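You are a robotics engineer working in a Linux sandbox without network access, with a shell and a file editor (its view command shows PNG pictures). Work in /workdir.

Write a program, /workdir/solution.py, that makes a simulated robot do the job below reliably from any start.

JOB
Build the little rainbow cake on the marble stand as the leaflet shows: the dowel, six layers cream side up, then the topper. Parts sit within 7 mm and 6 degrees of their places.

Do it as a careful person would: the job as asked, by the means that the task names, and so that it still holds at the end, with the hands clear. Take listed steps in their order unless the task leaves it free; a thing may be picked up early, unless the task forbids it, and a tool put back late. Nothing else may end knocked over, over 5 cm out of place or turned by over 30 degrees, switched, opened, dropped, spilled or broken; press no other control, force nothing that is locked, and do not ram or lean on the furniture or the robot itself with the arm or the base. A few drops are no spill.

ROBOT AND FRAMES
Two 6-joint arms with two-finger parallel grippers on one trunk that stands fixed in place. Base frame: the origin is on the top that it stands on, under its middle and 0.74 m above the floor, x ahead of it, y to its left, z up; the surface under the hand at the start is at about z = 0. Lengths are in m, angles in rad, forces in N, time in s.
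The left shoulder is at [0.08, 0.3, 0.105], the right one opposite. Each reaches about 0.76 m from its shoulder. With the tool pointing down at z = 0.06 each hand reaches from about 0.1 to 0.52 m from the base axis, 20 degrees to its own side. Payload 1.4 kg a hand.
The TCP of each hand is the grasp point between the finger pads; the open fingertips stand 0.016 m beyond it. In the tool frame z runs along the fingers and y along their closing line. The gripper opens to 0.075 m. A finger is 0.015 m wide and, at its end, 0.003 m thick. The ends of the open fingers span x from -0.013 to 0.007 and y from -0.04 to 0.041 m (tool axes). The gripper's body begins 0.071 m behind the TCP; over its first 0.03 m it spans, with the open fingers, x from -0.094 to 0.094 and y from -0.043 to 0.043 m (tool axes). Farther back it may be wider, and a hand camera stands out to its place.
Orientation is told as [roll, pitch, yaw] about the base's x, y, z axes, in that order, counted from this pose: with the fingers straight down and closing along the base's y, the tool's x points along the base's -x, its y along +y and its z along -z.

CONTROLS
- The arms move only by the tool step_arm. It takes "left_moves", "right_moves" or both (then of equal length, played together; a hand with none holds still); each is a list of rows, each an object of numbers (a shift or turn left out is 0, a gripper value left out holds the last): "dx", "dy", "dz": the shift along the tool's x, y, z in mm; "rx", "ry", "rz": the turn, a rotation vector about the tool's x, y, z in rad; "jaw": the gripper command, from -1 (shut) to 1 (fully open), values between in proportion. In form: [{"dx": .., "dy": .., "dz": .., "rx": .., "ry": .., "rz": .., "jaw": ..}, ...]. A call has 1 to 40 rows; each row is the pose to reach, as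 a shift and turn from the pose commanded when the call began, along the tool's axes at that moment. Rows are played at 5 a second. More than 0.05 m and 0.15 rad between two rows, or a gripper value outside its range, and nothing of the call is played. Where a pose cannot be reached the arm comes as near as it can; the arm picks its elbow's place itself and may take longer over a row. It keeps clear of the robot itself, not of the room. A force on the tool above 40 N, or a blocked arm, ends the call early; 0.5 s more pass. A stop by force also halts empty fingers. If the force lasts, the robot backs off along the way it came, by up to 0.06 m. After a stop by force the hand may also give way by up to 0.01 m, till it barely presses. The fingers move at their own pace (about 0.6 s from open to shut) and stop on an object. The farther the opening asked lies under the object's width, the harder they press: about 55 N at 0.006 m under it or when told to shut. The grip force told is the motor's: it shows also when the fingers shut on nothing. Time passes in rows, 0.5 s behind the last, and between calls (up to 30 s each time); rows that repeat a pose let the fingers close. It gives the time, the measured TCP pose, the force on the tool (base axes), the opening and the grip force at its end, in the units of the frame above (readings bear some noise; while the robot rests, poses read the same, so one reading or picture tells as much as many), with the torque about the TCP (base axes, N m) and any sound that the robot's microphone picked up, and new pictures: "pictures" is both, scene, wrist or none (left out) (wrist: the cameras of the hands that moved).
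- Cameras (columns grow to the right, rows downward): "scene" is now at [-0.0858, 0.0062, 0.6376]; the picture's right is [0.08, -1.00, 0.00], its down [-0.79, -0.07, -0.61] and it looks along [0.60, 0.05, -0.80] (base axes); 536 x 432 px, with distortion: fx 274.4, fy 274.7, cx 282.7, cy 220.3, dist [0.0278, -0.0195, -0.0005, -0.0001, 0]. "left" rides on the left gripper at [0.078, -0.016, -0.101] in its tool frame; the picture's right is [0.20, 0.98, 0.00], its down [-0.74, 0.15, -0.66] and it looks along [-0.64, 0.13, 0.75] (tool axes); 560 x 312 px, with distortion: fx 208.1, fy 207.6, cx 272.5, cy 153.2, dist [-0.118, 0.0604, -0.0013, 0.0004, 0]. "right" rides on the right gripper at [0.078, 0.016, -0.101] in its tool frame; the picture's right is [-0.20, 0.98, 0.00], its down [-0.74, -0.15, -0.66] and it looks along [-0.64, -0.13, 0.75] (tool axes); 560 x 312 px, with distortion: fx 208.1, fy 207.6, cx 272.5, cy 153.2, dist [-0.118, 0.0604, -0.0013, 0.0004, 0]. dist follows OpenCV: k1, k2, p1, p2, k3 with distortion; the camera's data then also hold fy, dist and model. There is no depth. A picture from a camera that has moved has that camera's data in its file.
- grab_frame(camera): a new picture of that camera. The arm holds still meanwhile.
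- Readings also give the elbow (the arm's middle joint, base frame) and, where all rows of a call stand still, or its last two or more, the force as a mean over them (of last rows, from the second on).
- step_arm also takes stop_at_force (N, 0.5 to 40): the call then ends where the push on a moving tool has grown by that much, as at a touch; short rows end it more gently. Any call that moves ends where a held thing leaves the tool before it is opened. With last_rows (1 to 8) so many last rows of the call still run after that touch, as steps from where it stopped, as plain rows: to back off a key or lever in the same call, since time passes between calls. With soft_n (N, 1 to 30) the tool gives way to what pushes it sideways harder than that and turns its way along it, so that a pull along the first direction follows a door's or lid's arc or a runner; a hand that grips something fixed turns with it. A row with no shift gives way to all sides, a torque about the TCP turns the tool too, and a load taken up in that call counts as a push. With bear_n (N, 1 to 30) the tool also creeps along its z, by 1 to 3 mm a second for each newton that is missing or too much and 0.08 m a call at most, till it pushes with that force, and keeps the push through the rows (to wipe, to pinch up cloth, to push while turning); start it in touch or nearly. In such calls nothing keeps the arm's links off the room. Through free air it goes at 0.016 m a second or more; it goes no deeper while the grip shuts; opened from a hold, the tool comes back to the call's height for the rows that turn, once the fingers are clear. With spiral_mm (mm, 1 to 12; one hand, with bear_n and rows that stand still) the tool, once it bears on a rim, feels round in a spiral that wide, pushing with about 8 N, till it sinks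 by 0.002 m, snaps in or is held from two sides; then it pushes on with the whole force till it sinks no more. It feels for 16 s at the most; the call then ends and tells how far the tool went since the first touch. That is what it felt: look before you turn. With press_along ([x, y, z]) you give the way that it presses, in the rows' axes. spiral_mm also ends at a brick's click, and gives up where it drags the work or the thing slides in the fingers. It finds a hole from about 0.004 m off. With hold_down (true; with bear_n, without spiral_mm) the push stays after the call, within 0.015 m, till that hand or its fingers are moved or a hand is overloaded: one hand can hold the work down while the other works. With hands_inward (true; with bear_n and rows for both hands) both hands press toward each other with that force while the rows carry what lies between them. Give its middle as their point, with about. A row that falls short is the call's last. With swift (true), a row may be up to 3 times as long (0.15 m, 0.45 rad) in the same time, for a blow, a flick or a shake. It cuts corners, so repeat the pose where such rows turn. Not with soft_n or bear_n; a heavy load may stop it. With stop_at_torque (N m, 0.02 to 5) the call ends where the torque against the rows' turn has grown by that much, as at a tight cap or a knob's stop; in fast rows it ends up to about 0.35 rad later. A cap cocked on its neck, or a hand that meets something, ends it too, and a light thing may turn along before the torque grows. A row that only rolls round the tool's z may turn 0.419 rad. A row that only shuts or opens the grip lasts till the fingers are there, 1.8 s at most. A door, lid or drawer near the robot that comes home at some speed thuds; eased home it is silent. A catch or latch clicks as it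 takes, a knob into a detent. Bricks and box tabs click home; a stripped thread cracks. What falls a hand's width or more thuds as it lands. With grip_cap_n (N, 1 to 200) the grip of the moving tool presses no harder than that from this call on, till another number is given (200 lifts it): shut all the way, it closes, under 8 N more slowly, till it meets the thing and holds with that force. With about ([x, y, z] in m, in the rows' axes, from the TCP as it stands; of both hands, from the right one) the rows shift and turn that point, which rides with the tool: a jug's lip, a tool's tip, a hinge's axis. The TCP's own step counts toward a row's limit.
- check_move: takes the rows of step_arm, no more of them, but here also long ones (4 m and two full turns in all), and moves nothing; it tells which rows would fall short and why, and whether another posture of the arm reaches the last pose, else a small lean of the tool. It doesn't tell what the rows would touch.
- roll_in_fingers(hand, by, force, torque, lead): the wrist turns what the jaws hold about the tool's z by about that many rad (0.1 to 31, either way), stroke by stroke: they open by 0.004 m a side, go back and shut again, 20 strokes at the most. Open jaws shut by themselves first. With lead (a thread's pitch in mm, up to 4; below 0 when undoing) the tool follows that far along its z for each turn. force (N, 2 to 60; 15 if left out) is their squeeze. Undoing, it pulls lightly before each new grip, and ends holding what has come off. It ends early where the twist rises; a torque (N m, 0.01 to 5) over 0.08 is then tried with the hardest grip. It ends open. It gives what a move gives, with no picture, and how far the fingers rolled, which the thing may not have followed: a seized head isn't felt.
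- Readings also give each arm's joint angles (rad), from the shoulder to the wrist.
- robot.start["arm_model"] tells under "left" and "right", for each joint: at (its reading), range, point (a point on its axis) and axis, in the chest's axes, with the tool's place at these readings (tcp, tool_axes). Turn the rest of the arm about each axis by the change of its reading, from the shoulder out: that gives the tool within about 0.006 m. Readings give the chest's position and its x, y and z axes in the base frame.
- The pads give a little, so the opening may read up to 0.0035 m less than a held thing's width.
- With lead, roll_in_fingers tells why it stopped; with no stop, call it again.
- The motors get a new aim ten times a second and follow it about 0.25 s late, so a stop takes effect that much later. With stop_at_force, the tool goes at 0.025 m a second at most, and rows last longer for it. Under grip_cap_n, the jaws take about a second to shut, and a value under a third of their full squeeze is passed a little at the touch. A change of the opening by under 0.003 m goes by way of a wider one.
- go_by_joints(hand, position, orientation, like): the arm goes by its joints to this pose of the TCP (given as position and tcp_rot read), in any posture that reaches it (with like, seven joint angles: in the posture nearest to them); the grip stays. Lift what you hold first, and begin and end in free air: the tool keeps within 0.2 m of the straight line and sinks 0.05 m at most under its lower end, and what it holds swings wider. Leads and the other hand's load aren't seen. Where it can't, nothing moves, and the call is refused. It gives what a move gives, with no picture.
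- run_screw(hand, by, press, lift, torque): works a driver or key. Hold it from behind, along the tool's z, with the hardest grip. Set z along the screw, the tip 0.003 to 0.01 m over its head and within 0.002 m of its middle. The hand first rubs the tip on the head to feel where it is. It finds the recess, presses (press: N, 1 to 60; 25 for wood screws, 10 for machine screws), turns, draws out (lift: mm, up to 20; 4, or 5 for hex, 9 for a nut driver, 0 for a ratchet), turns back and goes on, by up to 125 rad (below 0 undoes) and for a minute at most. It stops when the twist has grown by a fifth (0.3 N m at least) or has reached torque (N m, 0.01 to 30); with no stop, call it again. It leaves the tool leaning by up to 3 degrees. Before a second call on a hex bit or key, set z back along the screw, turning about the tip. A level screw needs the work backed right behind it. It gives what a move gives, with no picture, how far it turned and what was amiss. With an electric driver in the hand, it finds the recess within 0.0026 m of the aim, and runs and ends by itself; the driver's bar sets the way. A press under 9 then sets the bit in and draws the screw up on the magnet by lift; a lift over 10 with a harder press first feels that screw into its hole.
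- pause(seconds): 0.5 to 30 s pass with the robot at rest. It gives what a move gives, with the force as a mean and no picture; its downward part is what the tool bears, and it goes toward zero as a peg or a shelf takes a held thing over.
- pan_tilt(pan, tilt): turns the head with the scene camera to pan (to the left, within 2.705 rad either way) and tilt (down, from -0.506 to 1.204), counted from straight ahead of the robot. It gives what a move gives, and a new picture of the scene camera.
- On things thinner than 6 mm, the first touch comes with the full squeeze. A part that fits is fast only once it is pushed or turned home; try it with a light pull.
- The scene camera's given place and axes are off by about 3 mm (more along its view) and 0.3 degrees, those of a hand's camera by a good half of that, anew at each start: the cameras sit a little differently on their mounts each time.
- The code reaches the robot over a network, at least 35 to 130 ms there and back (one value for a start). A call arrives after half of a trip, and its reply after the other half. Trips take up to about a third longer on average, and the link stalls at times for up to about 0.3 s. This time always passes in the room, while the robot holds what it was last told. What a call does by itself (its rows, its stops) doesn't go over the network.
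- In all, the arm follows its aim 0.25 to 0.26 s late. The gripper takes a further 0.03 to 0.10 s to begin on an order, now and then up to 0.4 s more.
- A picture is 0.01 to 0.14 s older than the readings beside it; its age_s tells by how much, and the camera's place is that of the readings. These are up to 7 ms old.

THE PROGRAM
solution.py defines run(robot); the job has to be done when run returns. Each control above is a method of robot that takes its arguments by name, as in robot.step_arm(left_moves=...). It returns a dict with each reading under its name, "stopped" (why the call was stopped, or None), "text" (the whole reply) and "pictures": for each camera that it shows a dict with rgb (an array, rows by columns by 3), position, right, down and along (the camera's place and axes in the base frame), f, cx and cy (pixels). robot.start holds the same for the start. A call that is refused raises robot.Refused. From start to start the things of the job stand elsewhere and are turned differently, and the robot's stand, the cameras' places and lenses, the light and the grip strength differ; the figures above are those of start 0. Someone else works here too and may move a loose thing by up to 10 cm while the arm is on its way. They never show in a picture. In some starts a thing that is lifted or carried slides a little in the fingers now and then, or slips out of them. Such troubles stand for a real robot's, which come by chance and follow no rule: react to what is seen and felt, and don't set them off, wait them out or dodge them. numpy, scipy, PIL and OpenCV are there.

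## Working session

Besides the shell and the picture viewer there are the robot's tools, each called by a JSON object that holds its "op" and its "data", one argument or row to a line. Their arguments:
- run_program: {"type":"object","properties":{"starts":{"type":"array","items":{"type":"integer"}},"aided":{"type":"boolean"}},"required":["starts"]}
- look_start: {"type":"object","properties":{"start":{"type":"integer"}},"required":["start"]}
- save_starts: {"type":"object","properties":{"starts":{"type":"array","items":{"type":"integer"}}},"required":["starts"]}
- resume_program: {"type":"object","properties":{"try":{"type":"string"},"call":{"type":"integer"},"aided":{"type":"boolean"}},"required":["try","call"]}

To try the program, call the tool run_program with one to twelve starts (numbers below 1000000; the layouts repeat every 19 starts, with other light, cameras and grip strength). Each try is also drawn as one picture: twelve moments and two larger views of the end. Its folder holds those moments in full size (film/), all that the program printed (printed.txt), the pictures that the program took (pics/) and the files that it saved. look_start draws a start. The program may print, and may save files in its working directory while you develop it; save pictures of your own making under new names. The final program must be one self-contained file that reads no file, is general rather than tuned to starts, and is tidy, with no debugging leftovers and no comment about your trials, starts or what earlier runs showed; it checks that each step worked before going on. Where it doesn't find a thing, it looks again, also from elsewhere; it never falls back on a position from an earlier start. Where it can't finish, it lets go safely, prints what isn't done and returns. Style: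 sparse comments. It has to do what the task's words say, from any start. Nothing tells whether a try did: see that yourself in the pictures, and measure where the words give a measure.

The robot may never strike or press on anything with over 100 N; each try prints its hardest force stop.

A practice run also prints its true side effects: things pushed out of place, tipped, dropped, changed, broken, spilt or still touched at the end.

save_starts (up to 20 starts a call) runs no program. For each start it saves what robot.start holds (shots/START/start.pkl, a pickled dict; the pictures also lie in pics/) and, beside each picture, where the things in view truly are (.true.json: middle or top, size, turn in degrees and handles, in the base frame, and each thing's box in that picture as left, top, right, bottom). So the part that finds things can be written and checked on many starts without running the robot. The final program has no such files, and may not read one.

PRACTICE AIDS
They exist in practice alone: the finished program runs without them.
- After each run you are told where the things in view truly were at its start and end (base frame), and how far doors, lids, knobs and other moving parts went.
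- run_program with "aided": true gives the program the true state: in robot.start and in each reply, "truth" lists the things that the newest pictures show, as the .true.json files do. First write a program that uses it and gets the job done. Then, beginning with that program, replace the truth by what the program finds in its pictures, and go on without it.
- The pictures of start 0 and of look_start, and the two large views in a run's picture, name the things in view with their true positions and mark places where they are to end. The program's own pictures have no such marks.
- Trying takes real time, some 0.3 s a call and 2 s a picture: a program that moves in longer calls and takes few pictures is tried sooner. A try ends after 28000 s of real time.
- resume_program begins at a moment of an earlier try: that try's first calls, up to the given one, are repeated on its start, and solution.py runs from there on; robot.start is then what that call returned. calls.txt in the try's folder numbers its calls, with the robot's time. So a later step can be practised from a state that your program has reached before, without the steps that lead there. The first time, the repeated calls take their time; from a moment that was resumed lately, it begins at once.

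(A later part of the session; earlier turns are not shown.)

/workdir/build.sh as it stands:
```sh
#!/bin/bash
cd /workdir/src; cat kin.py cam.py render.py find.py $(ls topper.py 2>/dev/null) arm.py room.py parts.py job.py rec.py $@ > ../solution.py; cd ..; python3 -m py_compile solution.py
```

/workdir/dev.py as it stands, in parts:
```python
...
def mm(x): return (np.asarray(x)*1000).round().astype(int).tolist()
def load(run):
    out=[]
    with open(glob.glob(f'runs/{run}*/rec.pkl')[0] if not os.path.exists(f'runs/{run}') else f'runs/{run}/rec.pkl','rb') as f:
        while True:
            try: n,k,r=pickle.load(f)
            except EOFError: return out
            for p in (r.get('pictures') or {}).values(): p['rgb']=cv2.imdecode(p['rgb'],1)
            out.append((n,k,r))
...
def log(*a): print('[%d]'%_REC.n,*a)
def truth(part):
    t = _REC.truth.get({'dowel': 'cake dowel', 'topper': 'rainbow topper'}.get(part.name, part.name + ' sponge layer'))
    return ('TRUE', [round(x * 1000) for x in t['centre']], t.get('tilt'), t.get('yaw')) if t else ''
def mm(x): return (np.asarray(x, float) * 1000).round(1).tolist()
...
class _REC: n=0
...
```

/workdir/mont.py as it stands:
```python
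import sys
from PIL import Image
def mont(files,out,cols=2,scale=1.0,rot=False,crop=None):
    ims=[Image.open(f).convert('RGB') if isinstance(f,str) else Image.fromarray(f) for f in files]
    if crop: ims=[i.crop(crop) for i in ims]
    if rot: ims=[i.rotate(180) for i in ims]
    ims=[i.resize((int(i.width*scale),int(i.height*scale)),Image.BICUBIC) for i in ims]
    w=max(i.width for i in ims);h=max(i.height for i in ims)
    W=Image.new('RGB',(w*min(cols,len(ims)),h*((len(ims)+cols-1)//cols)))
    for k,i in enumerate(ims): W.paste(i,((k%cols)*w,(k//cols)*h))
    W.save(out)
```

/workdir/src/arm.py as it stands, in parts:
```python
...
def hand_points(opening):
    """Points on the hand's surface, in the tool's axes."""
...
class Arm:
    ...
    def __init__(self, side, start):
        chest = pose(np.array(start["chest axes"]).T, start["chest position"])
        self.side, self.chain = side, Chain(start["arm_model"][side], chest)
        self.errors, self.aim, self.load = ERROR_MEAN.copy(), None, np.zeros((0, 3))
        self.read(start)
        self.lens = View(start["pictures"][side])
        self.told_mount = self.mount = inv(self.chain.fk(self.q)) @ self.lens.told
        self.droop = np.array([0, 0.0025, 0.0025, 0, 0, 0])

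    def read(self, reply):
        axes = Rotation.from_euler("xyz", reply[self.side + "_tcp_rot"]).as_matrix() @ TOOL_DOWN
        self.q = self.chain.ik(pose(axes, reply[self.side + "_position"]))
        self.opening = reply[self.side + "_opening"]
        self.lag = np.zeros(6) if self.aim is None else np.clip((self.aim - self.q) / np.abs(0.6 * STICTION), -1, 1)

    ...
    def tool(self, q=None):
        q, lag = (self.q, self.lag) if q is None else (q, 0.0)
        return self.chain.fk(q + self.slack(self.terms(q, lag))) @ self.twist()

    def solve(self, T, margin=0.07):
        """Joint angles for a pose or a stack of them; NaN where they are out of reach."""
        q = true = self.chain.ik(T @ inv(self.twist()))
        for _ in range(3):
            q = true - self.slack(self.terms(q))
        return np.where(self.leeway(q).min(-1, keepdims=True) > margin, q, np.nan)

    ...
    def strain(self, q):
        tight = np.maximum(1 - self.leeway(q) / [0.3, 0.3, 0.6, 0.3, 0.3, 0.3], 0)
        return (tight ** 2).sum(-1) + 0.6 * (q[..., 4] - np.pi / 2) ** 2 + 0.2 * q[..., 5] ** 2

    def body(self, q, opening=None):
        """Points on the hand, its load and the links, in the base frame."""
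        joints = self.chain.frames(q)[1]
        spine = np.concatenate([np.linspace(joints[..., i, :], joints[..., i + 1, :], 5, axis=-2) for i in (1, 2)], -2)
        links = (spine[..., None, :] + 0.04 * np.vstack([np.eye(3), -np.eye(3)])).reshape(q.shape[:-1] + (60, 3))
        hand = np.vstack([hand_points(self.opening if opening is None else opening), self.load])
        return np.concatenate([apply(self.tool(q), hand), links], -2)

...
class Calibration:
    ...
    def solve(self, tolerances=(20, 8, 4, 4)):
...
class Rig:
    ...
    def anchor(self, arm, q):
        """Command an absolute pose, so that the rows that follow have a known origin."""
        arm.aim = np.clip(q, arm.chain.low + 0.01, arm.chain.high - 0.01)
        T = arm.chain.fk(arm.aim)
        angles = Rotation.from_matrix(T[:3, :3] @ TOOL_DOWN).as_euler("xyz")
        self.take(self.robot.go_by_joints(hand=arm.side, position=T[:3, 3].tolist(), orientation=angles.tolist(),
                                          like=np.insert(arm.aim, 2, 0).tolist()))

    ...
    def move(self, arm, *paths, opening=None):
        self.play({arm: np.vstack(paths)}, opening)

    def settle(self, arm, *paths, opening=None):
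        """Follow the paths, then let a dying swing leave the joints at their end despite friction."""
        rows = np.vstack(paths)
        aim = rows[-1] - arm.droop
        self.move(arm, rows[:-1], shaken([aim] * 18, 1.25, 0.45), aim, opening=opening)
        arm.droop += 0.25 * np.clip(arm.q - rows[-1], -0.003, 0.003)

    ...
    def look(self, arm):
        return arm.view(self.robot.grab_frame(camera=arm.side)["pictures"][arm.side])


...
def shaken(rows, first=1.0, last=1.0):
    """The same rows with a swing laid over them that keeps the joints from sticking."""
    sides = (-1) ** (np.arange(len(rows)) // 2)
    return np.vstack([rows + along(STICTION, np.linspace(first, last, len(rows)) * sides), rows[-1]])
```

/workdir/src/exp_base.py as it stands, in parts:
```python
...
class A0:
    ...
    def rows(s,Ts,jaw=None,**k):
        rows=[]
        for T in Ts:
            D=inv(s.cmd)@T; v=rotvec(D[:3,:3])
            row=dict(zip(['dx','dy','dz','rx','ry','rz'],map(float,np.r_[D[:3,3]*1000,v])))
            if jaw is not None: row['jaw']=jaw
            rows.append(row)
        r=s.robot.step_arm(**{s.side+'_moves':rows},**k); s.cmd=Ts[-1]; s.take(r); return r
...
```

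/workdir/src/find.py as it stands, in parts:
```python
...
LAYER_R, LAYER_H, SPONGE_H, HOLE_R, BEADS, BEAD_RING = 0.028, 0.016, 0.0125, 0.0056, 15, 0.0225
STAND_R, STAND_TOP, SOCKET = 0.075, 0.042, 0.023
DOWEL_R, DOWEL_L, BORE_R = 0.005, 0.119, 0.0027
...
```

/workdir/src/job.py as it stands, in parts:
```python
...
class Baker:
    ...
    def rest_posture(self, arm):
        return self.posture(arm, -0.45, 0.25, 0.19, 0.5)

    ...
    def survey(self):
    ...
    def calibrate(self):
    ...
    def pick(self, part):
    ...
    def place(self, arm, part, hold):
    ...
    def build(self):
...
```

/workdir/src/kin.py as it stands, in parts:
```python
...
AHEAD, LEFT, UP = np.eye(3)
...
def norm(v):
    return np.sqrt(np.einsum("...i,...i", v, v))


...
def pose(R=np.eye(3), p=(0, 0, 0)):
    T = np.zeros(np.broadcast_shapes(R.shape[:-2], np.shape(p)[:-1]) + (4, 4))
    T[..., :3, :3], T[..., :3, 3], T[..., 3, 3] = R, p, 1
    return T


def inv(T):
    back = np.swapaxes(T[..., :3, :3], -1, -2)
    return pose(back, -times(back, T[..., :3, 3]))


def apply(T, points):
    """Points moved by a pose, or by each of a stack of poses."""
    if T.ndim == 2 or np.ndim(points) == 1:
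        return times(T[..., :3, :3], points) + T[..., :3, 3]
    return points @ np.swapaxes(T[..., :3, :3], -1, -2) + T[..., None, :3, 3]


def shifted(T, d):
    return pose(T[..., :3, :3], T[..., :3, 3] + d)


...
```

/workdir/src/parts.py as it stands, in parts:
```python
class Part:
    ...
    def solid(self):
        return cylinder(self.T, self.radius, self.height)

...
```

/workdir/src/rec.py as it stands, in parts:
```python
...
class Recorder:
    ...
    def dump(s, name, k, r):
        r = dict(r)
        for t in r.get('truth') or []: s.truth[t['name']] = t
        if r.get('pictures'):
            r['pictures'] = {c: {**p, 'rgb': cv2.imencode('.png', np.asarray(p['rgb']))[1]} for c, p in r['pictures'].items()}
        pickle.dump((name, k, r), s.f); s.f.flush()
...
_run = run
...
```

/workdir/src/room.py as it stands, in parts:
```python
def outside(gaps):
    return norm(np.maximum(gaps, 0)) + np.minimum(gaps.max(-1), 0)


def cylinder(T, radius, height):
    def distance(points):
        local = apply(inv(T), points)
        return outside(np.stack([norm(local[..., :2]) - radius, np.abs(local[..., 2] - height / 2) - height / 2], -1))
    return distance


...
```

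```bash
cd /workdir && cat src/room.py src/parts.py src/job.py src/rec.py
```

```text
def outside(gaps):
    return norm(np.maximum(gaps, 0)) + np.minimum(gaps.max(-1), 0)


def cylinder(T, radius, height):
    def distance(points):
        local = apply(inv(T), points)
        return outside(np.stack([norm(local[..., :2]) - radius, np.abs(local[..., 2] - height / 2) - height / 2], -1))
    return distance


def box(T, half):
    return lambda points: outside(np.abs(apply(inv(T), points)) - half)


def apart(points, others):
    return np.minimum(cKDTree(others.reshape(-1, 3)).query(points, distance_upper_bound=0.1)[0].min(-1), 0.1)


def reached(q):
    return np.isfinite(q).all(-1)


class Room:
    """What stands on the table, as distance functions by name."""

    def __init__(self, rig):
        self.rig = rig
        self.things = {"trunk": cylinder(np.eye(4), 0.035, 0.7), "trunk foot": cylinder(np.eye(4), 0.058, 0.08)}

    def distance(self, points, skip=(), floor=BOARD):
        return np.min([points[..., 2] - floor] + [f(points) for name, f in self.things.items() if name not in skip], 0)

    def room_for(self, arm, q, opening):
        other, body = self.rig.other(arm), arm.body(q, opening)
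        return np.minimum(self.distance(body).min(-1), apart(body, other.body(other.q)) - 0.012)

    def raised(self, arm, q, z, inward):
        T = arm.tool(q)
        out, side, _ = turn(UP, arm.chain.bearing(T[:3, 3])).T
        p = T[:3, 3] + max(z - T[2, 3], 0) * UP - inward * out
        found = arm.solve(pose(turn(-side, np.arange(0, 1.0, 0.12)) @ T[:3, :3], p), 0.03)
        return found[reached(found)][0] if reached(found).any() else q

    def route(self, arm, start, goal, opening, wanted=0.028):
        """The shortest way from start to goal that keeps clear, and by how much it fails to."""
        ends = np.array([start, goal])
        places, rooms = arm.tool(ends)[:, :3, 3], self.room_for(arm, ends, opening)
        detours = [[self.raised(arm, q, z, inward) for inward in (0, 0.06, 0.13)] for z in (0, 0.09, 0.13, 0.17, 0.21, 0.26)
                   for q in ends]
        ways = [[start, a, b, goal] for leaving, coming in zip(detours[::2], detours[1::2]) for a in leaving for b in coming]
        lengths = norm(np.diff(arm.chain.fk(np.array(ways))[..., :3, 3], axis=1)).sum(1)
        best = None, np.inf
        for i in np.argsort(lengths):
            rows = spaced(arm, ways[i], 0.015, 0.1)
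            gone = norm(arm.tool(rows)[:, None, :3, 3] - places)
            need = np.minimum(wanted, (rooms - 0.004 + 0.22 * gone).min(1))
            lack = (need - self.room_for(arm, rows, opening)).max()
            if lack < best[1]:
                best = spaced(arm, ways[i]), lack
            if lack <= 0:
                break
        return best


class Part:
    """A part of the cake. Its origin is the end that goes onto or into its place, its z points up there."""
    lift, depth = 0.03, 0.0

    def __init__(self, name):
        self.name, self.T, self.mark, self.done = name, None, None, False

    def solid(self):
        return cylinder(self.T, self.radius, self.height)

    def lowest(self, T):
        return apply(T, self.shape.hull)[..., 2].min(-1)

    def reach_down(self, grasps):
        """How far the hand can take the part into its place."""
        return np.full(grasps.shape[:-2], self.depth)


def grasp_poses(heading, lean, centre, pad):
    R = tool_axes(heading, lean)
    return pose(R, centre - R @ pad)


HEADINGS, LEANS = np.radians(np.arange(0, 360, 15)), np.radians(np.arange(-177, 180, 6))


class Layer(Part):
    shape, radius, height = LAYER, LAYER_R, LAYER_H
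    heading, lean = grid(HEADINGS, LEANS)
    grasps = grasp_poses(heading, lean, along(UP, 0.008 + 0.003 * np.sign(np.cos(lean))), [0, 0, 0.0097])
    widths, costs = np.full(len(lean), 2 * LAYER_R), 3 * np.minimum((lean - 0.66) ** 2, 1)

    def __init__(self, name):
        super().__init__(name)
        self.depth = DOWEL_L - SOCKET - ORDER.index(name) * LAYER_H

    def reach_down(self, grasps):
        rise = np.maximum(-grasps[..., 2, 2], 0.1)
        middle = inv(grasps)[..., 2, 3]
        return np.minimum(self.depth, (middle - PALM - 0.006) / rise)

    def track(self, view, T, reach):
        found = fit_layer(view, T, (0.01, 0.1))
        if found.match < 0.85 and reach:
            found = fit_layer(view, seek(view, PLAIN_LAYER, T, (reach, reach), (0.01, 0.1)).T, (0.01, 0.1))
        return found


class Dowel(Part):
    shape, radius, height = DOWEL, 0.009, DOWEL_L
    lift, depth = 0.045, SOCKET
    heading, lean, level = grid(HEADINGS, LEANS[(LEANS > 0.2) & (LEANS < 2.9)], (0.06, 0.075, 0.1))
    grasps = grasp_poses(heading, lean, along(UP, level), [-0.003, 0, 0.003])
    widths, costs = np.full(len(lean), 2 * DOWEL_R), 2 * np.minimum((lean - 0.62) ** 2, 1) + 30 * np.abs(level - 0.075)

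    def track(self, view, T, reach):
        return trace_dowel(view, T, 0, reach, 0.1)


BACK_OFF = pose(p=(0, 0, -0.055))
HOVER, NEAR = 0.02, 0.008


def gape(width):
    return np.minimum(width + 0.028, WIDE)


def across(ray):
    return unit(np.cross(ray, UP))


class Baker:
    def __init__(self, robot):
        self.robot, self.rig = robot, Rig(robot)
        self.arms, self.room = self.rig.arms, Room(self.rig)
        self.calibration = Calibration(self.arms)
        self.dowel = Dowel("dowel")
        self.parts = [self.dowel, *map(Layer, ORDER)]
        self.marks = {}
        self.stand = self.target = None

    def posture(self, arm, inward, reach, z, lean, twist=0.0):
        """A pose told from the arm's foot, the same for both arms but mirrored."""
        sense = -np.sign(arm.chain.foot[1])
        p = np.r_[arm.chain.foot[:2], z] + turn(UP, sense * inward)[:, 0] * reach
        return arm.solve(pose(tool_axes(sense * (inward + twist), lean), p), 0.01)

    def rest_posture(self, arm):
        return self.posture(arm, -0.45, 0.25, 0.19, 0.5)

    def way(self, arm, goal, opening=None, start=None):
        if not reached(goal):
            raise Trouble("a pose is out of reach")
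        rows, lack = self.room.route(arm, arm.aim if start is None else start, goal, max(opening or 0, arm.opening))
        log('way', arm.side, len(rows), 'lack', mm(lack))
        return rows

    def survey(self):
        view = View(self.rig.take(self.robot.pan_tilt(pan=0.0, tilt=0.95))["pictures"]["scene"])
        things = self.room.things
        leaflet = find_leaflet(view)
        if leaflet:
            slant = np.arctan(LEAFLET_SLOPE)
            middle = leaflet_corners(leaflet[0]).mean(0)
            things["leaflet"] = box(pose(rot([0, slant, 0]), middle), [0.004, LEAFLET_W / 2, LEAFLET_H / 2 / np.cos(slant)])
            view.robot |= masked(view, leaflet_corners(leaflet[0], 0.02))
        for name, found in find_layers(view, ([0.01, 0.01, 0.0005], 0.2)).items():
            self.marks[name] = self.calibration.landmark(apply(found.T, SPONGE_H * UP), [0.006, 0.006, ground(view, found.p)[1]])
            things[name] = cylinder(found.T, LAYER_R, LAYER_H)
            for part in self.parts:
                if part.name == name:
                    part.T = pose(p=found.p)
        self.stand = find_stand(view)[0]
        self.target = self.calibration.landmark(self.stand, [0.007, 0.007, 0.0007])
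        things["stand"] = cylinder(pose(p=self.stand * [1, 1, 0]), STAND_R, STAND_TOP)
        hole = find_dowel(view)[0]
        things["rest"] = box(find_rest(view, hole) @ pose(p=-0.02 * UP), [0.06, 0.025, 0.02])
        self.dowel.T = pose(p=np.r_[hole[:2], REST_DOWEL_TOP - DOWEL_L])
        things["dowel"] = self.dowel.solid()
        things["topper"] = cylinder(pose(p=np.array(_REC.truth['rainbow topper']['centre']) * [1, 1, 0]), 0.03, 0.07)

    def note_layers(self, view):
        layers, marks = find_layers(view), []
        for name, found in layers.items():
            top = apply(found.T, SPONGE_H * UP)
            if name in self.marks and found.match > 0.85:
                if norm(view.project(top) - view.project(self.calibration.x[self.marks[name]])) < 60:
                    marks.append((self.marks[name], top, True))
        self.calibration.add(view, marks)
        return layers

    def calibrate(self):
        views = {arm: [] for arm in self.arms}
        for spec in [(0.1, 0.2, 0.16, 0.3, 0.9), (0.6, 0.2, 0.15, 0.22, -0.6), (0.75, 0.24, 0.17, 0.55, 0.1)]:
            paths = {arm: spaced(arm, [arm.aim, self.posture(arm, *spec)]) for arm in views}
            self.rig.play({arm: np.vstack([path, path[-1]]) for arm, path in paths.items()})
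            for arm in views:
                views[arm].append(self.rig.look(arm))
        for arm in views:
            arm.find_mount(views[arm])
            for view in views[arm]:
                self.note_layers(view)
        self.calibration.solve((200, 50, 20, 10, 5, 5))

    def clear_cost(self, arm, q, opening, skip, floor):
        """What it costs to stand at each of these stations; the fingertips may come closer than the rest."""
        body = arm.body(q, opening)
        tips = apply(arm.tool(q), np.array([[0, opening / 2, 0.016], [0, -opening / 2, 0.016]]))
        margin = np.clip(0.2 * (norm(body[..., None, :] - tips[..., None, :, :]).min(-1) - 0.008), 0, 0.012)
        room = (self.room.distance(body, skip, -1) - margin).min((0, -1))
        fits = ((body[..., 2] - margin).min((0, -1)) > floor) & (room > 0)
        return np.where(fits, (np.maximum(0.014 - room, 0) / 0.007) ** 2, np.inf)

    def pick_costs(self, arm, part, T):
        tools = T @ part.grasps
        q = arm.solve(np.array([tools, tools @ BACK_OFF, shifted(tools, part.lift * UP)]))
        costs = np.nan_to_num(arm.strain(q).max(0), nan=np.inf, posinf=np.inf)
        for width in np.unique(part.widths):
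            i = np.isfinite(costs) & (part.widths == width)
            if i.any():
                stations = np.array([q[0, i], q[:2, i].mean(0), q[1, i]])
                costs[i] += self.clear_cost(arm, stations, gape(width), [part.name], min(part.lowest(T), BOARD + 0.02))
        return costs

    def seats(self, arm, part, grasps, width):
        """The best tool pose for each grasp with the part at the mouth of its place, and its cost."""
        target = self.calibration.x[self.target]
        aside = np.linspace(-0.9, 0.9, 7)[:, None]
        yaws = arm.chain.bearing(target) + aside - angle_about(UP, LEFT, grasps[:, :3, 1])
        tools, down = pose(turn(UP, yaws), target) @ grasps, part.reach_down(grasps)
        q = arm.solve(np.array([shifted(tools, (HOVER + 0.01) * UP), shifted(tools, along(-UP, down))]))
        costs = np.nan_to_num(arm.strain(q).max(0), nan=np.inf) + aside ** 2 + (part.depth - down) / 0.015
        i = np.isfinite(costs)
        if i.any():
            costs[i] += 0.2 * self.clear_cost(arm, q[:, i], gape(width), [part.name, "dowel", "cake"], BOARD)
        best = costs.argmin(0), np.arange(len(grasps))
        return tools[best], costs[best]

    def choose(self, part, arms):
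        options = []
        for arm in arms:
            costs = self.pick_costs(arm, part, part.T) + part.costs
            i = np.argsort(costs)[:60]
            total = costs[i] + self.seats(arm, part, part.grasps[i], part.widths.max())[1]
            options.append((total.min() + 4 * max(-np.sign(arm.chain.foot[1]) * part.T[1, 3], 0), arm, i[total.argmin()]))
        cost, arm, i = min(options, key=lambda option: option[0])
        log('choose', part.name, arm.side, 'costs', [round(o[0], 2) for o in options], 'lean', round(part.lean[i], 2), 'q', arm.solve(part.T @ part.grasps[i]))
        if not np.isfinite(cost):
            raise Trouble(f"no way to grasp the {part.name}")
        return arm, i

    def spot(self, view, part):
        """The part as a hand camera shows it from close by."""
        if part is self.dowel:
            found = trace_dowel(view, part.T, REST_TOP - part.T[2, 3], 0.02, 0.06)
            return Fit(slide_to_foot(view, found.T, REST_TOP), match=found.match + 0.3)
        return self.note_layers(view).get(part.name) or part.track(view, part.T, 0.012)

    def pick(self, part):
        rig = self.rig
        arm, i = self.choose(part, self.arms)
        other, opening = rig.other(arm), gape(part.widths[i])
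        stations = arm.solve(np.array([part.T @ part.grasps[i], part.T @ part.grasps[i] @ BACK_OFF]))
        if apart(other.body(other.q), arm.body(stations, opening)) < 0.06:
            rig.move(other, self.way(other, self.rest_posture(other)))
        rig.move(arm, self.way(arm, stations[1], opening), stations[1], opening=opening)
        view = rig.look(arm)
        found = self.spot(view, part)
        log('spot', mm(found.p), mm(found.axis), round(found.match, 2), 'was', mm(part.T[:3, 3]), truth(part))
        if found.match < 0.7:
            raise Trouble(f"the {part.name} is not where it was")
        seen = inv(view.T) @ found.T
        self.calibration.solve()
        T = arm.tool() @ arm.mount @ seen
        if T[2, 2] > np.cos(0.07):
            T = pose(p=T[:3, 3])
        part.T = T
        arm, i = self.choose(part, [arm])
        for attempt in range(3):
            goal = part.T @ part.grasps[i]
            rig.settle(arm, shaken(line(arm, arm.tool(), goal)))
            view = rig.look(arm)
            found = self.spot(view, part) if part is self.dowel else part.track(view, part.T, 0.006)
            off = times(inv(goal)[:3, :3], found.p - part.T[:3, 3] - (arm.tool() - goal)[:3, 3])
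            log('at grasp', mm(found.p), mm(found.axis), round(found.match, 2), 'off', mm(off), 'lag', mm(arm.aim - arm.q))
            if found.match < 0.7:
                raise Trouble(f"the {part.name} is not where it was")
            part.T = pose(part.T[:3, :3], found.p)
            if np.all(np.abs(off) < [0.003, 0.004, 0.003]):
                break
        hold = inv(arm.tool()) @ part.T
        rig.grip(arm, 0)
        log('opening', mm(arm.opening))
        hold[1, 3] = 0
        self.room.things.pop(part.name)
        self.marks.pop(part.name, None)
        rig.move(arm, shaken(line(arm, arm.tool(), shifted(arm.tool(), part.lift * UP), 0.006)))
        arm.load = apply(hold, part.shape.hull)
        return arm, hold

    def viewpoint(self, arm, points, busy, beside):
        """A pose from which this hand's camera sees the points from the side, clear of the busy arm."""
        around, far, rise, pan, dip = grid(np.linspace(-0.6, 0.6, 7), (0.19, 0.215, 0.24, 0.28), (0.25, 0.38, 0.5),
                                           np.linspace(-0.5, 0.5, 5), (0.1, 0.2, 0.3))
        heading = arm.chain.bearing(points[0]) + around
        rays = turn(UP, heading) @ turn(LEFT, rise) @ AHEAD
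        R = tool_axes(heading + pan, 0.85 - rise + dip)
        tools = pose(R, points[0] - along(rays, far) - R @ arm.mount[:3, 3])
        q = arm.solve(tools)
        uv = arm.lens.pixels(apply(inv(tools @ arm.mount), points))
        free = ndimage.distance_transform_edt(np.pad(~arm.own_mask(NARROW)[1:-1, 1:-1], 1))
        shown = ndimage.map_coordinates(free, [uv[..., 1], uv[..., 0]], order=0).min(-1)
        costs = arm.strain(q) + 15 * far + 3 * (across(rays) @ across(beside)) ** 2 + 8 * (rise - 0.38) ** 2
        i = np.flatnonzero(reached(q) & (shown > 14))
        body = arm.body(q[i], NARROW)
        room = np.minimum(self.room.distance(body).min(-1), apart(body, busy) - 0.015)
        costs = costs[i] + (np.maximum(0.04 - room, 0) / 0.01) ** 2
        j = costs.argmin()
        log('viewpoint', arm.side, len(i), [x[i[j]].round(2) for x in (around, far, rise, pan, dip)], 'room', mm(room[j]))
        return q[i[j]]

    def find_target(self, view, part, T, reach, hidden=None):
        """The mouth of the part's place: the stand's hole or the dowel's upper end."""
        if part is self.dowel:
            p = dark_spot(view, T[:3, 3], HOLE_R, reach)[0] if reach > 0.006 else T[:3, 3]
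            return fit([view], STAND_HOLE, pose(p=p), (1,), ([0.003, 0.003, 1e-4], 1e-3), lambda _: hidden)
        down = pose(p=-DOWEL_L * UP)
        found = trace_dowel(view, T @ down, DOWEL_L - part.depth, reach, 0.05, False if hidden is None else hidden)
        T = found.T if hidden is not None else slide_to_bore(view, found.T, 0.008)
        return Fit(T @ inv(down), match=found.match)

    def place(self, arm, part, hold):
        rig, watcher = self.rig, self.rig.other(arm)
        (seat,), (cost,) = self.seats(arm, part, inv(hold)[None], arm.opening)
        down, opening = part.reach_down(inv(hold)), gape(arm.opening)
        stations = arm.solve(np.array([shifted(seat, h * UP) @ B for h in (HOVER, -down / 2, -down) for B in (np.eye(4), BACK_OFF)]), -1)
        target = self.calibration.x[self.target].copy()
        points = target + np.vstack([np.zeros(3), 0.06 * UP] if part is self.dowel else
                                    [np.zeros(3), ring(0.028, HOVER + 0.016, 6), ring(0.028, -part.depth, 6)])
        q = self.viewpoint(watcher, points, arm.body(np.vstack([stations, arm.q]), opening), target - (seat @ arm.mount)[:3, 3])
        if np.abs(q - watcher.aim).max() > 0.02:
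            rig.move(watcher, self.way(watcher, q), opening=NARROW)
        rig.settle(arm, self.way(arm, stations[0]))
        targets = {a: pose(p=target) for a in (arm, watcher)}
        offset, engaged = HOVER * UP, False
        for attempt in range(8):
            rows, values, normals, tnormals, views = [], [], [], [], {}
            for a in (arm, watcher):
                view = views[a] = rig.look(a)
                first = attempt == 0
                if a is arm:
                    held = part.track(view, arm.tool() @ hold, 0.004)
                    mine = held
                    found = self.find_target(view, part, targets[a], 0.02 if first else 0.004, masked(view, apply(held.T, part.shape.hull)))
                else:
                    found = self.find_target(view, part, targets[a], 0.02) if first else Fit(targets[a], match=1)
                    held = part.track(view, shifted(mine.T, found.p - targets[arm][:3, 3]), 0.012 if first else 0.004)
                targets[a] = found.T
                ray, to = unit(found.p - view.T[:3, 3]), held.p - view.T[:3, 3]
                for axis in [across(ray)] + [np.cross(across(ray), ray)] * (a is watcher):
                    rows.append(axis)
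                    values.append(axis @ to)
                normals.append(np.cross(held.axis, to))
                tnormals.append(np.cross(found.axis, ray))
                log('  ', a.side, 'held', mm(held.p), mm(held.axis), round(held.match, 2), 'target', mm(found.p), mm(found.axis), round(found.match, 2))
            offset = np.linalg.solve(rows, values)
            axis, upright = (unit(np.cross(*n)) for n in (normals, tnormals))
            axis, upright = axis * np.sign(axis[2]), upright * np.sign(upright[2])
            now = pose(swing(mine.axis, axis) @ mine.T[:3, :3], mine.p)
            hold = inv(arm.tool()) @ now
            targets[arm] = pose(swing(UP, upright), now[:3, 3] - offset)
            _, joints, axes = arm.chain.frames(arm.q)
            sink = np.cross(axes[1], now[:3, 3] - joints[1])
            miss = (offset - sink * offset[2] / sink[2])[:2]
            log('offset', mm(offset), 'miss', mm(miss), 'axis', mm(axis), 'upright', mm(upright), 'target', mm(targets[arm][:3, 3]), 'lag', mm(arm.aim - arm.q), truth(part), truth(self.dowel) if part is not self.dowel else _REC.truth['marble cake stand']['centre'])
            if norm(miss) < 0.0008 and offset[2] < NEAR + 0.005 and norm(axis - UP) < 0.05:
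                before, q = arm.tool(), arm.aim.copy()
                q[1] = arm.q[1] + STICTION[1] + (offset[2] + 0.009) / -sink[2]
                rig.move(arm, np.linspace(arm.aim, q, 9)[1:], q)
                sunk = apply(before, hold[:3, 3]) - apply(arm.tool(), hold[:3, 3])
                log('sunk', mm(sunk), 'of', mm(offset[2] + 0.009), 'lag', mm(arm.aim - arm.q))
                rig.look(watcher)
                if sunk[2] > offset[2] + 0.005:
                    engaged = True
                    break
                rig.move(arm, np.linspace(arm.aim, arm.solve(shifted(before, 0.01 * UP)), 4)[1:])
            goal = pose(swing(axis, UP) @ now[:3, :3], targets[arm][:3, 3] + sink * NEAR / sink[2]) @ inv(hold)
            rig.settle(arm, arm.solve(goal))
        if not engaged:
            raise Trouble(f"the {part.name} would not go on")
        for a in views:
            self.calibration.add(views[a], [(self.target, targets[a][:3, 3], a is arm)])
        down = part.reach_down(inv(hold))
        goal = pose(swing(axis, UP) @ now[:3, :3], targets[arm][:3, 3] - (down + 0.002) * upright) @ inv(hold)
        rig.move(arm, shaken(np.vstack([line(arm, arm.tool(), goal, 0.005), [arm.solve(goal)] * 4])))
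        log('seated', mm((arm.tool() - goal)[:3, 3]), 'down', mm(down), mm(part.depth), 'lag', mm(arm.aim - arm.q))
        if part is self.dowel:
            for extra in (0.008, 0.02):
                rig.move(arm, shaken([arm.solve(shifted(goal, -extra * UP))] * 8))
                rig.look(watcher)
                log('pushed', mm((arm.tool() - goal)[:3, 3]), truth(part))
            goal = arm.tool()
            rig.move(arm, shaken([arm.solve(goal)] * 4))
        rig.grip(arm, opening)
        arm.load = np.zeros((0, 3))
        rig.move(arm, shaken(line(arm, goal, goal @ BACK_OFF, 0.01)))
        self.calibration.solve()
        if part is self.dowel:
            self.stand = self.calibration.x[self.target].copy()
            self.target = self.calibration.landmark(self.stand + (DOWEL_L - SOCKET) * UP, [0.003, 0.003, 0.002])
            self.room.things["dowel"] = cylinder(pose(p=self.stand), 0.009, DOWEL_L - SOCKET)
        else:
            self.room.things["cake"] = cylinder(pose(p=self.stand), LAYER_R, DOWEL_L - SOCKET - part.depth + LAYER_H)
        rig.look(watcher)
        log('placed', truth(part), truth(self.dowel), _REC.truth['marble cake stand']['centre'])

    def build(self):
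        for arm in self.arms:
            self.rig.anchor(arm, self.rest_posture(arm))
        self.survey()
        self.calibrate()
        for part in self.parts[:3]:
            arm, hold = self.pick(part)
            self.place(arm, part, hold)


def run(robot):
    Baker(robot).build()


import pickle, traceback, time as _time
np.set_printoptions(precision=4, suppress=True, linewidth=200)
def mm(x): return (np.asarray(x, float) * 1000).round(1).tolist()
_LOG = open('log.txt', 'w')
_REC = None
def log(*a):
    print('[%d %.0fs]' % (_REC.n, _REC.t), *a, file=_LOG, flush=True)
class Recorder:
    def __init__(s, robot):
        global _REC
        s.robot, s.start, s.Refused, s.n, s.t = robot, robot.start, robot.Refused, 0, robot.start['t']
        s.f = open('rec.pkl', 'wb'); s.truth = {}; s.dump('start', {}, robot.start); _REC = s
    def dump(s, name, k, r):
        r = dict(r)
        for t in r.get('truth') or []: s.truth[t['name']] = t
        if r.get('pictures'):
            r['pictures'] = {c: {**p, 'rgb': cv2.imencode('.png', np.asarray(p['rgb']))[1]} for c, p in r['pictures'].items()}
        pickle.dump((name, k, r), s.f); s.f.flush()
    def __getattr__(s, name):
        def call(**k):
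            s.n += 1
            try: r = getattr(s.robot, name)(**k)
            except s.Refused as e:
                s.dump(name, k, {'refused': str(e)}); log('REFUSED', name, e); raise
            s.t = r.get('t', s.t); s.dump(name, k, r)
            odd = [l for l in r['text'].split('\n') if not l.startswith(('t:', 'left_', 'right_', 'chest', 'head', 'truth', 'pictures')) and 'joints allow' not in l and l != 'taken']
            if odd or r.get('stopped'): log('NOTE', name, r.get('stopped'), str(odd)[:400])
            return r
        return call
_run = run
def run(robot):
    t0 = _time.time()
    try: _run(Recorder(robot))
    except Exception: log(traceback.format_exc()); print(traceback.format_exc()[-600:])
    log('real', round(_time.time() - t0), 'cpu', round(_time.process_time()))
def truth(part):
    t = _REC.truth.get({'dowel': 'cake dowel', 'topper': 'rainbow topper'}.get(part.name, part.name + ' sponge layer'))
    return ('TRUE', [round(x * 1000) for x in t['centre']], t.get('tilt'), t.get('yaw')) if t else ''
```

```bash
cd /workdir && cat dev.py && cat runs/011_start8/log.txt | cut -c1-330 | head -90
```

```text
import os; os.environ["OMP_NUM_THREADS"]=os.environ["OPENBLAS_NUM_THREADS"]="1"; import cv2; cv2.setNumThreads(1)
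import pickle,glob,json,sys,time,os
from mont import mont
for f in ['kin','cam']+[x for x in ['render','find','topper','arm','room','parts','job'] if os.path.exists(f'src/{x}.py')]: exec(compile(open(f'src/{f}.py').read(),f'src/{f}.py','exec'))
np.set_printoptions(precision=4,suppress=True,linewidth=200)
def crop(v,p,r=0.05,size=300,img=None):
    uv=v.project(np.array(p)); k=r*v.f[0]/np.linalg.norm(v.T[:3,3]-p); s=size/(2*k)
    M=np.array([[-s,0,size/2+s*uv[0]],[0,-s,size/2+s*uv[1]]]) if v.w==560 else np.array([[s,0,size/2-s*uv[0]],[0,s,size/2-s*uv[1]]])
    return cv2.warpAffine(np.clip(v.rgb if img is None else img,0,255).astype(np.uint8),M,(size,size),flags=cv2.INTER_CUBIC)
def shot(s):
    d=pickle.load(open(f'shots/{s}/start.pkl','rb')); T={}
    for c in ['scene','left','right']:
        for t in json.load(open(f'shots/{s}/pics/000_{c}.true.json'))['things']: T[t['name']]=t
    return d,T
def mm(x): return (np.asarray(x)*1000).round().astype(int).tolist()
def load(run):
    out=[]
    with open(glob.glob(f'runs/{run}*/rec.pkl')[0] if not os.path.exists(f'runs/{run}') else f'runs/{run}/rec.pkl','rb') as f:
        while True:
            try: n,k,r=pickle.load(f)
            except EOFError: return out
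            for p in (r.get('pictures') or {}).values(): p['rgb']=cv2.imdecode(p['rgb'],1)
            out.append((n,k,r))
class Replay:
    """Feeds recorded replies back, in order."""
    class Refused(Exception): pass
    class End(BaseException): pass
    def __init__(s,run,upto=10**9):
        s.R=load(run); s.start=s.R[0][2]; s.n=0; s.truth={t['name']:t for t in s.start.get('truth') or []}; s.upto=upto; s.t=0
        globals()['_REC']=s
    def __getattr__(s,name):
        def call(**k):
            if s.n+1>=len(s.R) or s.n>=s.upto or s.R[s.n+1][0]!=name: raise s.End(f'{s.n} {name}')
            s.n+=1; r=s.R[s.n][2]; s.t=r.get('t',s.t)
            for t in r.get('truth') or []: s.truth[t['name']]=t
            if 'refused' in r: raise s.Refused(r['refused'])
            return r
        return call
def log(*a): print('[%d]'%_REC.n,*a)
def truth(part):
    t = _REC.truth.get({'dowel': 'cake dowel', 'topper': 'rainbow topper'}.get(part.name, part.name + ' sponge layer'))
    return ('TRUE', [round(x * 1000) for x in t['centre']], t.get('tilt'), t.get('yaw')) if t else ''
def mm(x): return (np.asarray(x, float) * 1000).round(1).tolist()
def outline(v,shape,T,r=0.07,size=380,at=None,col=(255,0,0)):
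    p=apply(T,shape.hull).mean(0) if at is None else at
    im=crop(v,p,r,size); uv=v.project(p); s=size/(2*r*v.f[0]/np.linalg.norm(v.T[:3,3]-p))*(-1 if v.w==560 else 1)
    g=np.stack(np.meshgrid(np.arange(size),np.arange(size)),-1); C=inv(T)@v.T
    d,n,k=shape.cast(C[:3,3],v.rays((g-size/2)/s+uv).reshape(-1,3)@C[:3,:3].T)
    m=(k>=0).reshape(size,size).astype(np.uint8); e=(m-cv2.erode(m,np.ones((3,3))))>0
    e&=((g.sum(-1)//4)%2==0); im[e]=col
    return im
class _REC: n=0
COL=np.array([[235,235,235],[190,190,190],[120,80,40],[120,40,160],[30,70,200],[30,150,50],[230,210,20],[240,130,20],[210,30,30]],np.uint8)
def drawing(v,shape,T,r=0.05,size=200):
    p=apply(T,TOPPER_MIDDLE)
    im=crop(v,p,r,size); uv=v.project(p); s=size/(2*r*v.f[0]/np.linalg.norm(v.T[:3,3]-p))*(-1 if v.w==560 else 1)
    g=np.stack(np.meshgrid(np.arange(size),np.arange(size)),-1); C=inv(T)@v.T
    d,n,k=shape.cast(C[:3,3],v.rays((g-size/2)/s+uv).reshape(-1,3)@C[:3,:3].T); k=k.reshape(size,size)
    b=im.copy(); b[k>=0]=COL[k[k>=0]]
    return np.hstack([im,b])
[12 15s] choose dowel right costs [np.float64(1.03), np.float64(0.01)] lean 0.58 q [ 0.2611  0.1433  1.869   0.5233  1.5852 -0.0763]
[12 15s] way right 7 lack -0.2
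[14 24s] spot [445.7, -204.3, 14.0] [-1.2, 7.9, 1000.0] 1.25 was [450.0, -200.0, 14.0] ('TRUE', [451, -205, 74], 0, -89.0)
[14 24s] choose dowel right costs [np.float64(0.01)] lean 0.58 q [ 0.252   0.1234  1.8919  0.5197  1.5803 -0.084 ]
[16 31s] at grasp [444.4, -204.0, 13.9] [-1.7, 11.9, 999.9] 1.52 off [0.2, 0.4, -0.9] lag [-0.6, -0.2, -7.8, 3.8, -1.6, -0.2]
[17 32s] opening 8.6
[18 34s] viewpoint left 735 [np.float64(-0.6), np.float64(0.24), np.float64(0.25), np.float64(0.5), np.float64(0.2)] room 43.7
[18 34s] way left 7 lack -20.7
[19 37s] way right 8 lack -4.0
[21 43s]    right held [393.3, -48.5, 58.8] [9.9, 0.6, 1000.0] 0.5 target [395.8, -54.1, 42.0] [0.0, 0.1, 1000.0] 0.85
[22 43s]    left held [393.8, -37.5, 58.8] [37.3, 6.2, 999.3] 0.34 target [394.8, -43.5, 42.0] [0.2, 0.0, 1000.0] 0.98
[22 43s] offset [-0.8, 4.9, 16.5] miss [-2.2, 3.5] axis [41.2, -11.9, 999.1] upright [0.2, 0.0, 1000.0] target [394.1, -53.4, 42.3] lag [0.8, -4.4, -8.8, -0.4, 3.3, -2.2] ('TRUE', [396, -49, 116], 1, -119.0) [0.395, -0.053, 0.025]
[24 48s]    right held [393.1, -51.0, 51.1] [-4.6, -15.0, 999.9] 0.49 target [395.5, -53.1, 42.3] [-0.0, 0.1, 1000.0] 0.9
[25 48s]    left held [395.0, -40.9, 50.9] [-16.4, -17.3, 999.7] 0.37 target [394.8, -43.5, 42.0] [0.2, 0.0, 1000.0] 1
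[25 48s] offset [0.5, 0.9, 8.5] miss [-0.3, 0.1] axis [-18.0, -9.5, 999.8] upright [0.2, -0.0, 1000.0] target [392.6, -51.9, 42.7] lag [-2.3, 1.9, -5.5, -0.4, 1.3, -3.3] ('TRUE', [394, -53, 108], 1, -119.0) [0.395, -0.053, 0.025]
[26 50s] sunk [-0.6, 0.7, 16.1] of 17.5 lag [-0.2, 23.2, -1.9, 3.5, 3.1, -2.1]
[28 53s] seated [0.3, 0.5, 3.1] down 23.0 23.0 lag [-2.1, 10.2, -6.0, 8.4, -4.4, 6.6]
[30 55s] pushed [-0.3, -0.5, 2.7] ('TRUE', [394, -53, 78], 1, -118.0)
[32 58s] pushed [-1.3, -1.0, 2.0] ('TRUE', [394, -53, 78], 2, -118.0)
[36 62s] placed ('TRUE', [396, -52, 78], 0, -118.0) ('TRUE', [396, -52, 78], 0, -118.0) [0.396, -0.052, 0.025]
[36 62s] choose purple left costs [np.float64(0.56), np.float64(1.09)] lean 0.58 q [ 0.5141  0.0266  2.2745  0.2344  1.5518 -0.0332]
[36 62s] way left 5 lack -8.0
[38 65s] spot [362.3, 133.6, 10.8] [-9.2, 3.5, 1000.0] 0.89 was [364.1, 134.1, 8.1] ('TRUE', [365, 126, 17], 0, 31.0)
[38 65s] choose purple left costs [np.float64(0.56)] lean 0.58 q [ 0.5193  0.0123  2.2785  0.2387  1.5547 -0.0299]
[40 72s] at grasp [360.0, 131.3, 8.0] [-5.8, 9.6, 999.9] 0.85 off [-1.1, 0.0, 0.9] lag [-3.2, -1.4, -5.7, -0.1, -1.5, -0.0]
[41 74s] opening 54.8
[42 76s] Traceback (most recent call last):
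  File "solution.py", line 1363, in run
    try: _run(Recorder(robot))
         ~~~~^^^^^^^^^^^^^^^^^
  File "solution.py", line 1328, in run
    Baker(robot).build()
    ~~~~~~~~~~~~~~~~~~^^
  File "solution.py", line 1324, in build
    self.place(arm, part, hold)
    ~~~~~~~~~~^^^^^^^^^^^^^^^^^
  File "solution.py", line 1240, in place
    q = self.viewpoint(watcher, points, arm.body(np.vstack([stations, arm.q]), opening), target - (seat @ arm.mount)[:3, 3])
  File "solution.py", line 1216, in viewpoint
    room = np.minimum(self.room.distance(body).min(-1), apart(body, busy) - 0.015)
                                                        ~~~~~^^^^^^^^^^^^
  File "solution.py", line 912, in apart
    return np.minimum(cKDTree(others.reshape(-1, 3)).query(points, distance_upper_bound=0.1)[0].min(-1), 0.1)
                      ~~~~~~~^^^^^^^^^^^^^^^^^^^^^^^
  File "scipy/spatial/_ckdtree.pyx", line 560, in scipy.spatial._ckdtree.cKDTree.__init__
ValueError: data must be finite, check for nan or inf values

[42 76s] real 360 cpu 14
```

View /workdir/start0/pics/000_scene.png

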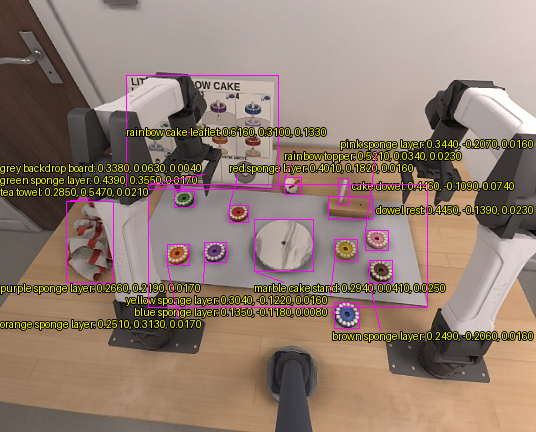

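```bash
cd /workdir && cp -r src src_old2 && python3 - <<'E'
import re
def sub(f,a,b,n=1):
    s=open(f).read(); assert s.count(a)>=1,(f,a); open(f,'w').write(s.replace(a,b) if n==0 else s.replace(a,b,n))
sub('src/room.py','''def cylinder(T, radius, height):
    def distance(points):
        local = apply(inv(T), points)
        return outside(np.stack([norm(local[..., :2]) - radius, np.abs(local[..., 2] - height / 2) - height / 2], -1))
    return distance


def box(T, half):
    return lambda points: outside(np.abs(apply(inv(T), points)) - half)
''','''class Box:
    def __init__(self, T, half):
        self.back, self.half = inv(T), half

    def distance(self, points):
        return outside(np.abs(apply(self.back, points)) - self.half)


class Cylinder:
    def __init__(self, T, radius, height):
        self.back, self.half = inv(T @ pose(p=height / 2 * UP)), (radius, height / 2)

    def distance(self, points):
        local = apply(self.back, points)
        return outside(np.stack([norm(local[..., :2]), np.abs(local[..., 2])], -1) - self.half)
''')
sub('src/room.py','[f(points) for name, f in self.things.items() if name not in skip]','[solid.distance(points) for name, solid in self.things.items() if name not in skip]')
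for f in ('room','parts','job'):
    s=open(f'src/{f}.py').read(); s=re.sub(r'\bcylinder\(','Cylinder(',s); s=re.sub(r'\bbox\(','Box(',s); open(f'src/{f}.py','w').write(s)
sub('src/arm.py','''    def body(self, q, opening=None):''','''    def body(self, q, opening=None, laden=True):''')
sub('src/arm.py','''        hand = np.vstack([hand_points(self.opening if opening is None else opening), self.load])''','''        hand = np.vstack([hand_points(self.opening if opening is None else opening)] + [self.load] * laden)''')
sub('src/arm.py','self.droop = np.array([0, 0.0025, 0.0025, 0, 0, 0])','self.droop = np.array([0.002, 0.002, 0.006, 0, 0, 0.001])')
sub('src/arm.py','arm.droop += 0.25 * np.clip(arm.q - rows[-1], -0.003, 0.003)','arm.droop += 0.4 * np.clip(arm.solve(arm.tool(), -1) - rows[-1], -0.006, 0.006)')
sub('src/job.py','        body = arm.body(q, opening)\n        tips','        body = arm.body(q, opening, laden=False)\n        tips')
sub('src/job.py','costs = np.nan_to_num(arm.strain(q).max(0), nan=np.inf) + aside','costs = np.nan_to_num(arm.strain(q).max(0), nan=np.inf, posinf=np.inf) + aside')
sub('src/job.py','''        if part is self.dowel:
            for extra in (0.008, 0.02):
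                rig.move(arm, shaken([arm.solve(shifted(goal, -extra * UP))] * 8))
                rig.look(watcher)
                log('pushed', mm((arm.tool() - goal)[:3, 3]), truth(part))
            goal = arm.tool()
            rig.move(arm, shaken([arm.solve(goal)] * 4))
''','')
sub('src/job.py','norm(miss) < 0.0008','norm(miss) < 0.0008 + 0.0002 * attempt')
sub('src/job.py','''        for arm in self.arms:
            self.rig.anchor(arm, self.rest_posture(arm))
        self.survey()
        self.calibrate()
        for part in self.parts[:3]:
            arm, hold = self.pick(part)
            self.place(arm, part, hold)
''','''        if self.stand is None:
            for arm in self.arms:
                self.rig.anchor(arm, self.rest_posture(arm))
            self.survey()
            self.calibrate()
        for part in self.parts:
            if not part.done:
                arm, hold = self.pick(part)
                self.place(arm, part, hold)
                part.done = True
                checkpoint(self)
''')
sub('src/find.py','STAND_R, STAND_TOP, SOCKET = 0.075, 0.042, 0.023','STAND_R, STAND_TOP, SOCKET = 0.075, 0.042, 0.0235')
sub('src/rec.py','''    try: _run(Recorder(robot))
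''','''    try:
        if robot.start['t'] > 1: resumed(Recorder(robot)).build()
        else: _run(Recorder(robot))
''')
open('src/rec.py','a').write('''
import sys, types, glob
def _register():
    m = sys.modules['sol'] = types.ModuleType('sol')
    for k, v in list(globals().items()):
        if isinstance(v, type) and v.__module__ in (Recorder.__module__, 'sol') and v is not Recorder: v.__module__ = 'sol'; setattr(m, k, v)
def checkpoint(b):
    _register(); robot = b.robot; b.robot = b.rig.robot = None
    pickle.dump((b, _REC.truth), open('state_%.1f.pkl' % _REC.t, 'wb')); b.robot = b.rig.robot = robot
    log('CHECKPOINT')
def resumed(robot):
    _register()
    f = min(glob.glob('/workdir/runs/*/state_*.pkl'), key=lambda f: abs(float(f.split('state_')[1][:-4]) - robot.start['t']))
    log('resume', f); b, _REC.truth = pickle.load(open(f, 'rb')); b.robot = b.rig.robot = robot
    return b
''')
open('dev.py','a').write('def checkpoint(b): pass\n')
E
./build.sh
```

```text
(no output)
```

{"op": "run_program", "data": {
  "starts": [8],
  "aided": true
}}

```text
start 8: the program ran to its end; ended at 340 s after 166 calls; force stops 0; side effects: none; picture: runs/012_start8/film.png
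truly, at the start (base frame, m): marble cake stand middle [0.395, -0.053, 0.025], turned 173.0 degrees; cake dowel middle [0.451, -0.205, 0.074], turned -89.0 degrees; purple sponge layer middle [0.364, 0.126, 0.017], turned 31.0 degrees; blue sponge layer middle [0.613, -0.24, 0.008], turned -142.0 degrees; green sponge layer middle [0.418, 0.262, 0.017], turned -83.0 degrees; yellow sponge layer middle [0.443, -0.354, 0.016], turned 54.0 degrees; orange sponge layer middle [0.212, 0.173, 0.017], turned 153.0 degrees; red sponge layer middle [0.182, -0.033, 0.016], turned 171.0 degrees; rainbow topper middle [0.313, -0.211, 0.039], turned -53.0 degrees; pink sponge layer middle [0.352, -0.306, 0.016], turned -89.0 degrees; dowel rest middle [0.451, -0.235, 0.023], turned -89.0 degrees; brown sponge layer middle [0.257, -0.308, 0.016], turned -89.0 degrees; tea towel middle [0.285, 0.447, 0.021], its own corners [[0.403, 0.466, 0.001], [0.276, 0.52, 0.001], [0.217, 0.379, 0.001], [0.244, 0.337, 0.0]], 22% lying open; rainbow cake leaflet middle [0.624, 0.236, 0.133], turned -90.0 degrees; grey backdrop board middle [0.338, -0.036, 0.004], turned -89.0 degrees
truly, at the end (base frame, m): marble cake stand middle [0.395, -0.053, 0.025], turned 173.0 degrees; cake dowel middle [0.396, -0.053, 0.078], turned -68.0 degrees; purple sponge layer middle [0.395, -0.053, 0.05], turned 16.0 degrees; blue sponge layer middle [0.395, -0.053, 0.066], turned -151.0 degrees; green sponge layer middle [0.396, -0.053, 0.082], turned -129.0 degrees; yellow sponge layer middle [0.396, -0.054, 0.098], turned 48.0 degrees; orange sponge layer middle [0.397, -0.054, 0.114], turned 114.0 degrees; red sponge layer middle [0.311, 0.01, 0.016], turned -92.0 degrees; rainbow topper middle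 [0.313, -0.211, 0.039], turned -53.0 degrees; grey backdrop board middle [0.338, -0.037, 0.004], turned -89.0 degrees; dowel rest middle [0.451, -0.235, 0.023], turned -89.0 degrees; pink sponge layer middle [0.352, -0.306, 0.016], turned -89.0 degrees; brown sponge layer middle [0.257, -0.308, 0.016], turned -89.0 degrees; rainbow cake leaflet middle [0.624, 0.236, 0.133], turned -90.0 degrees
```

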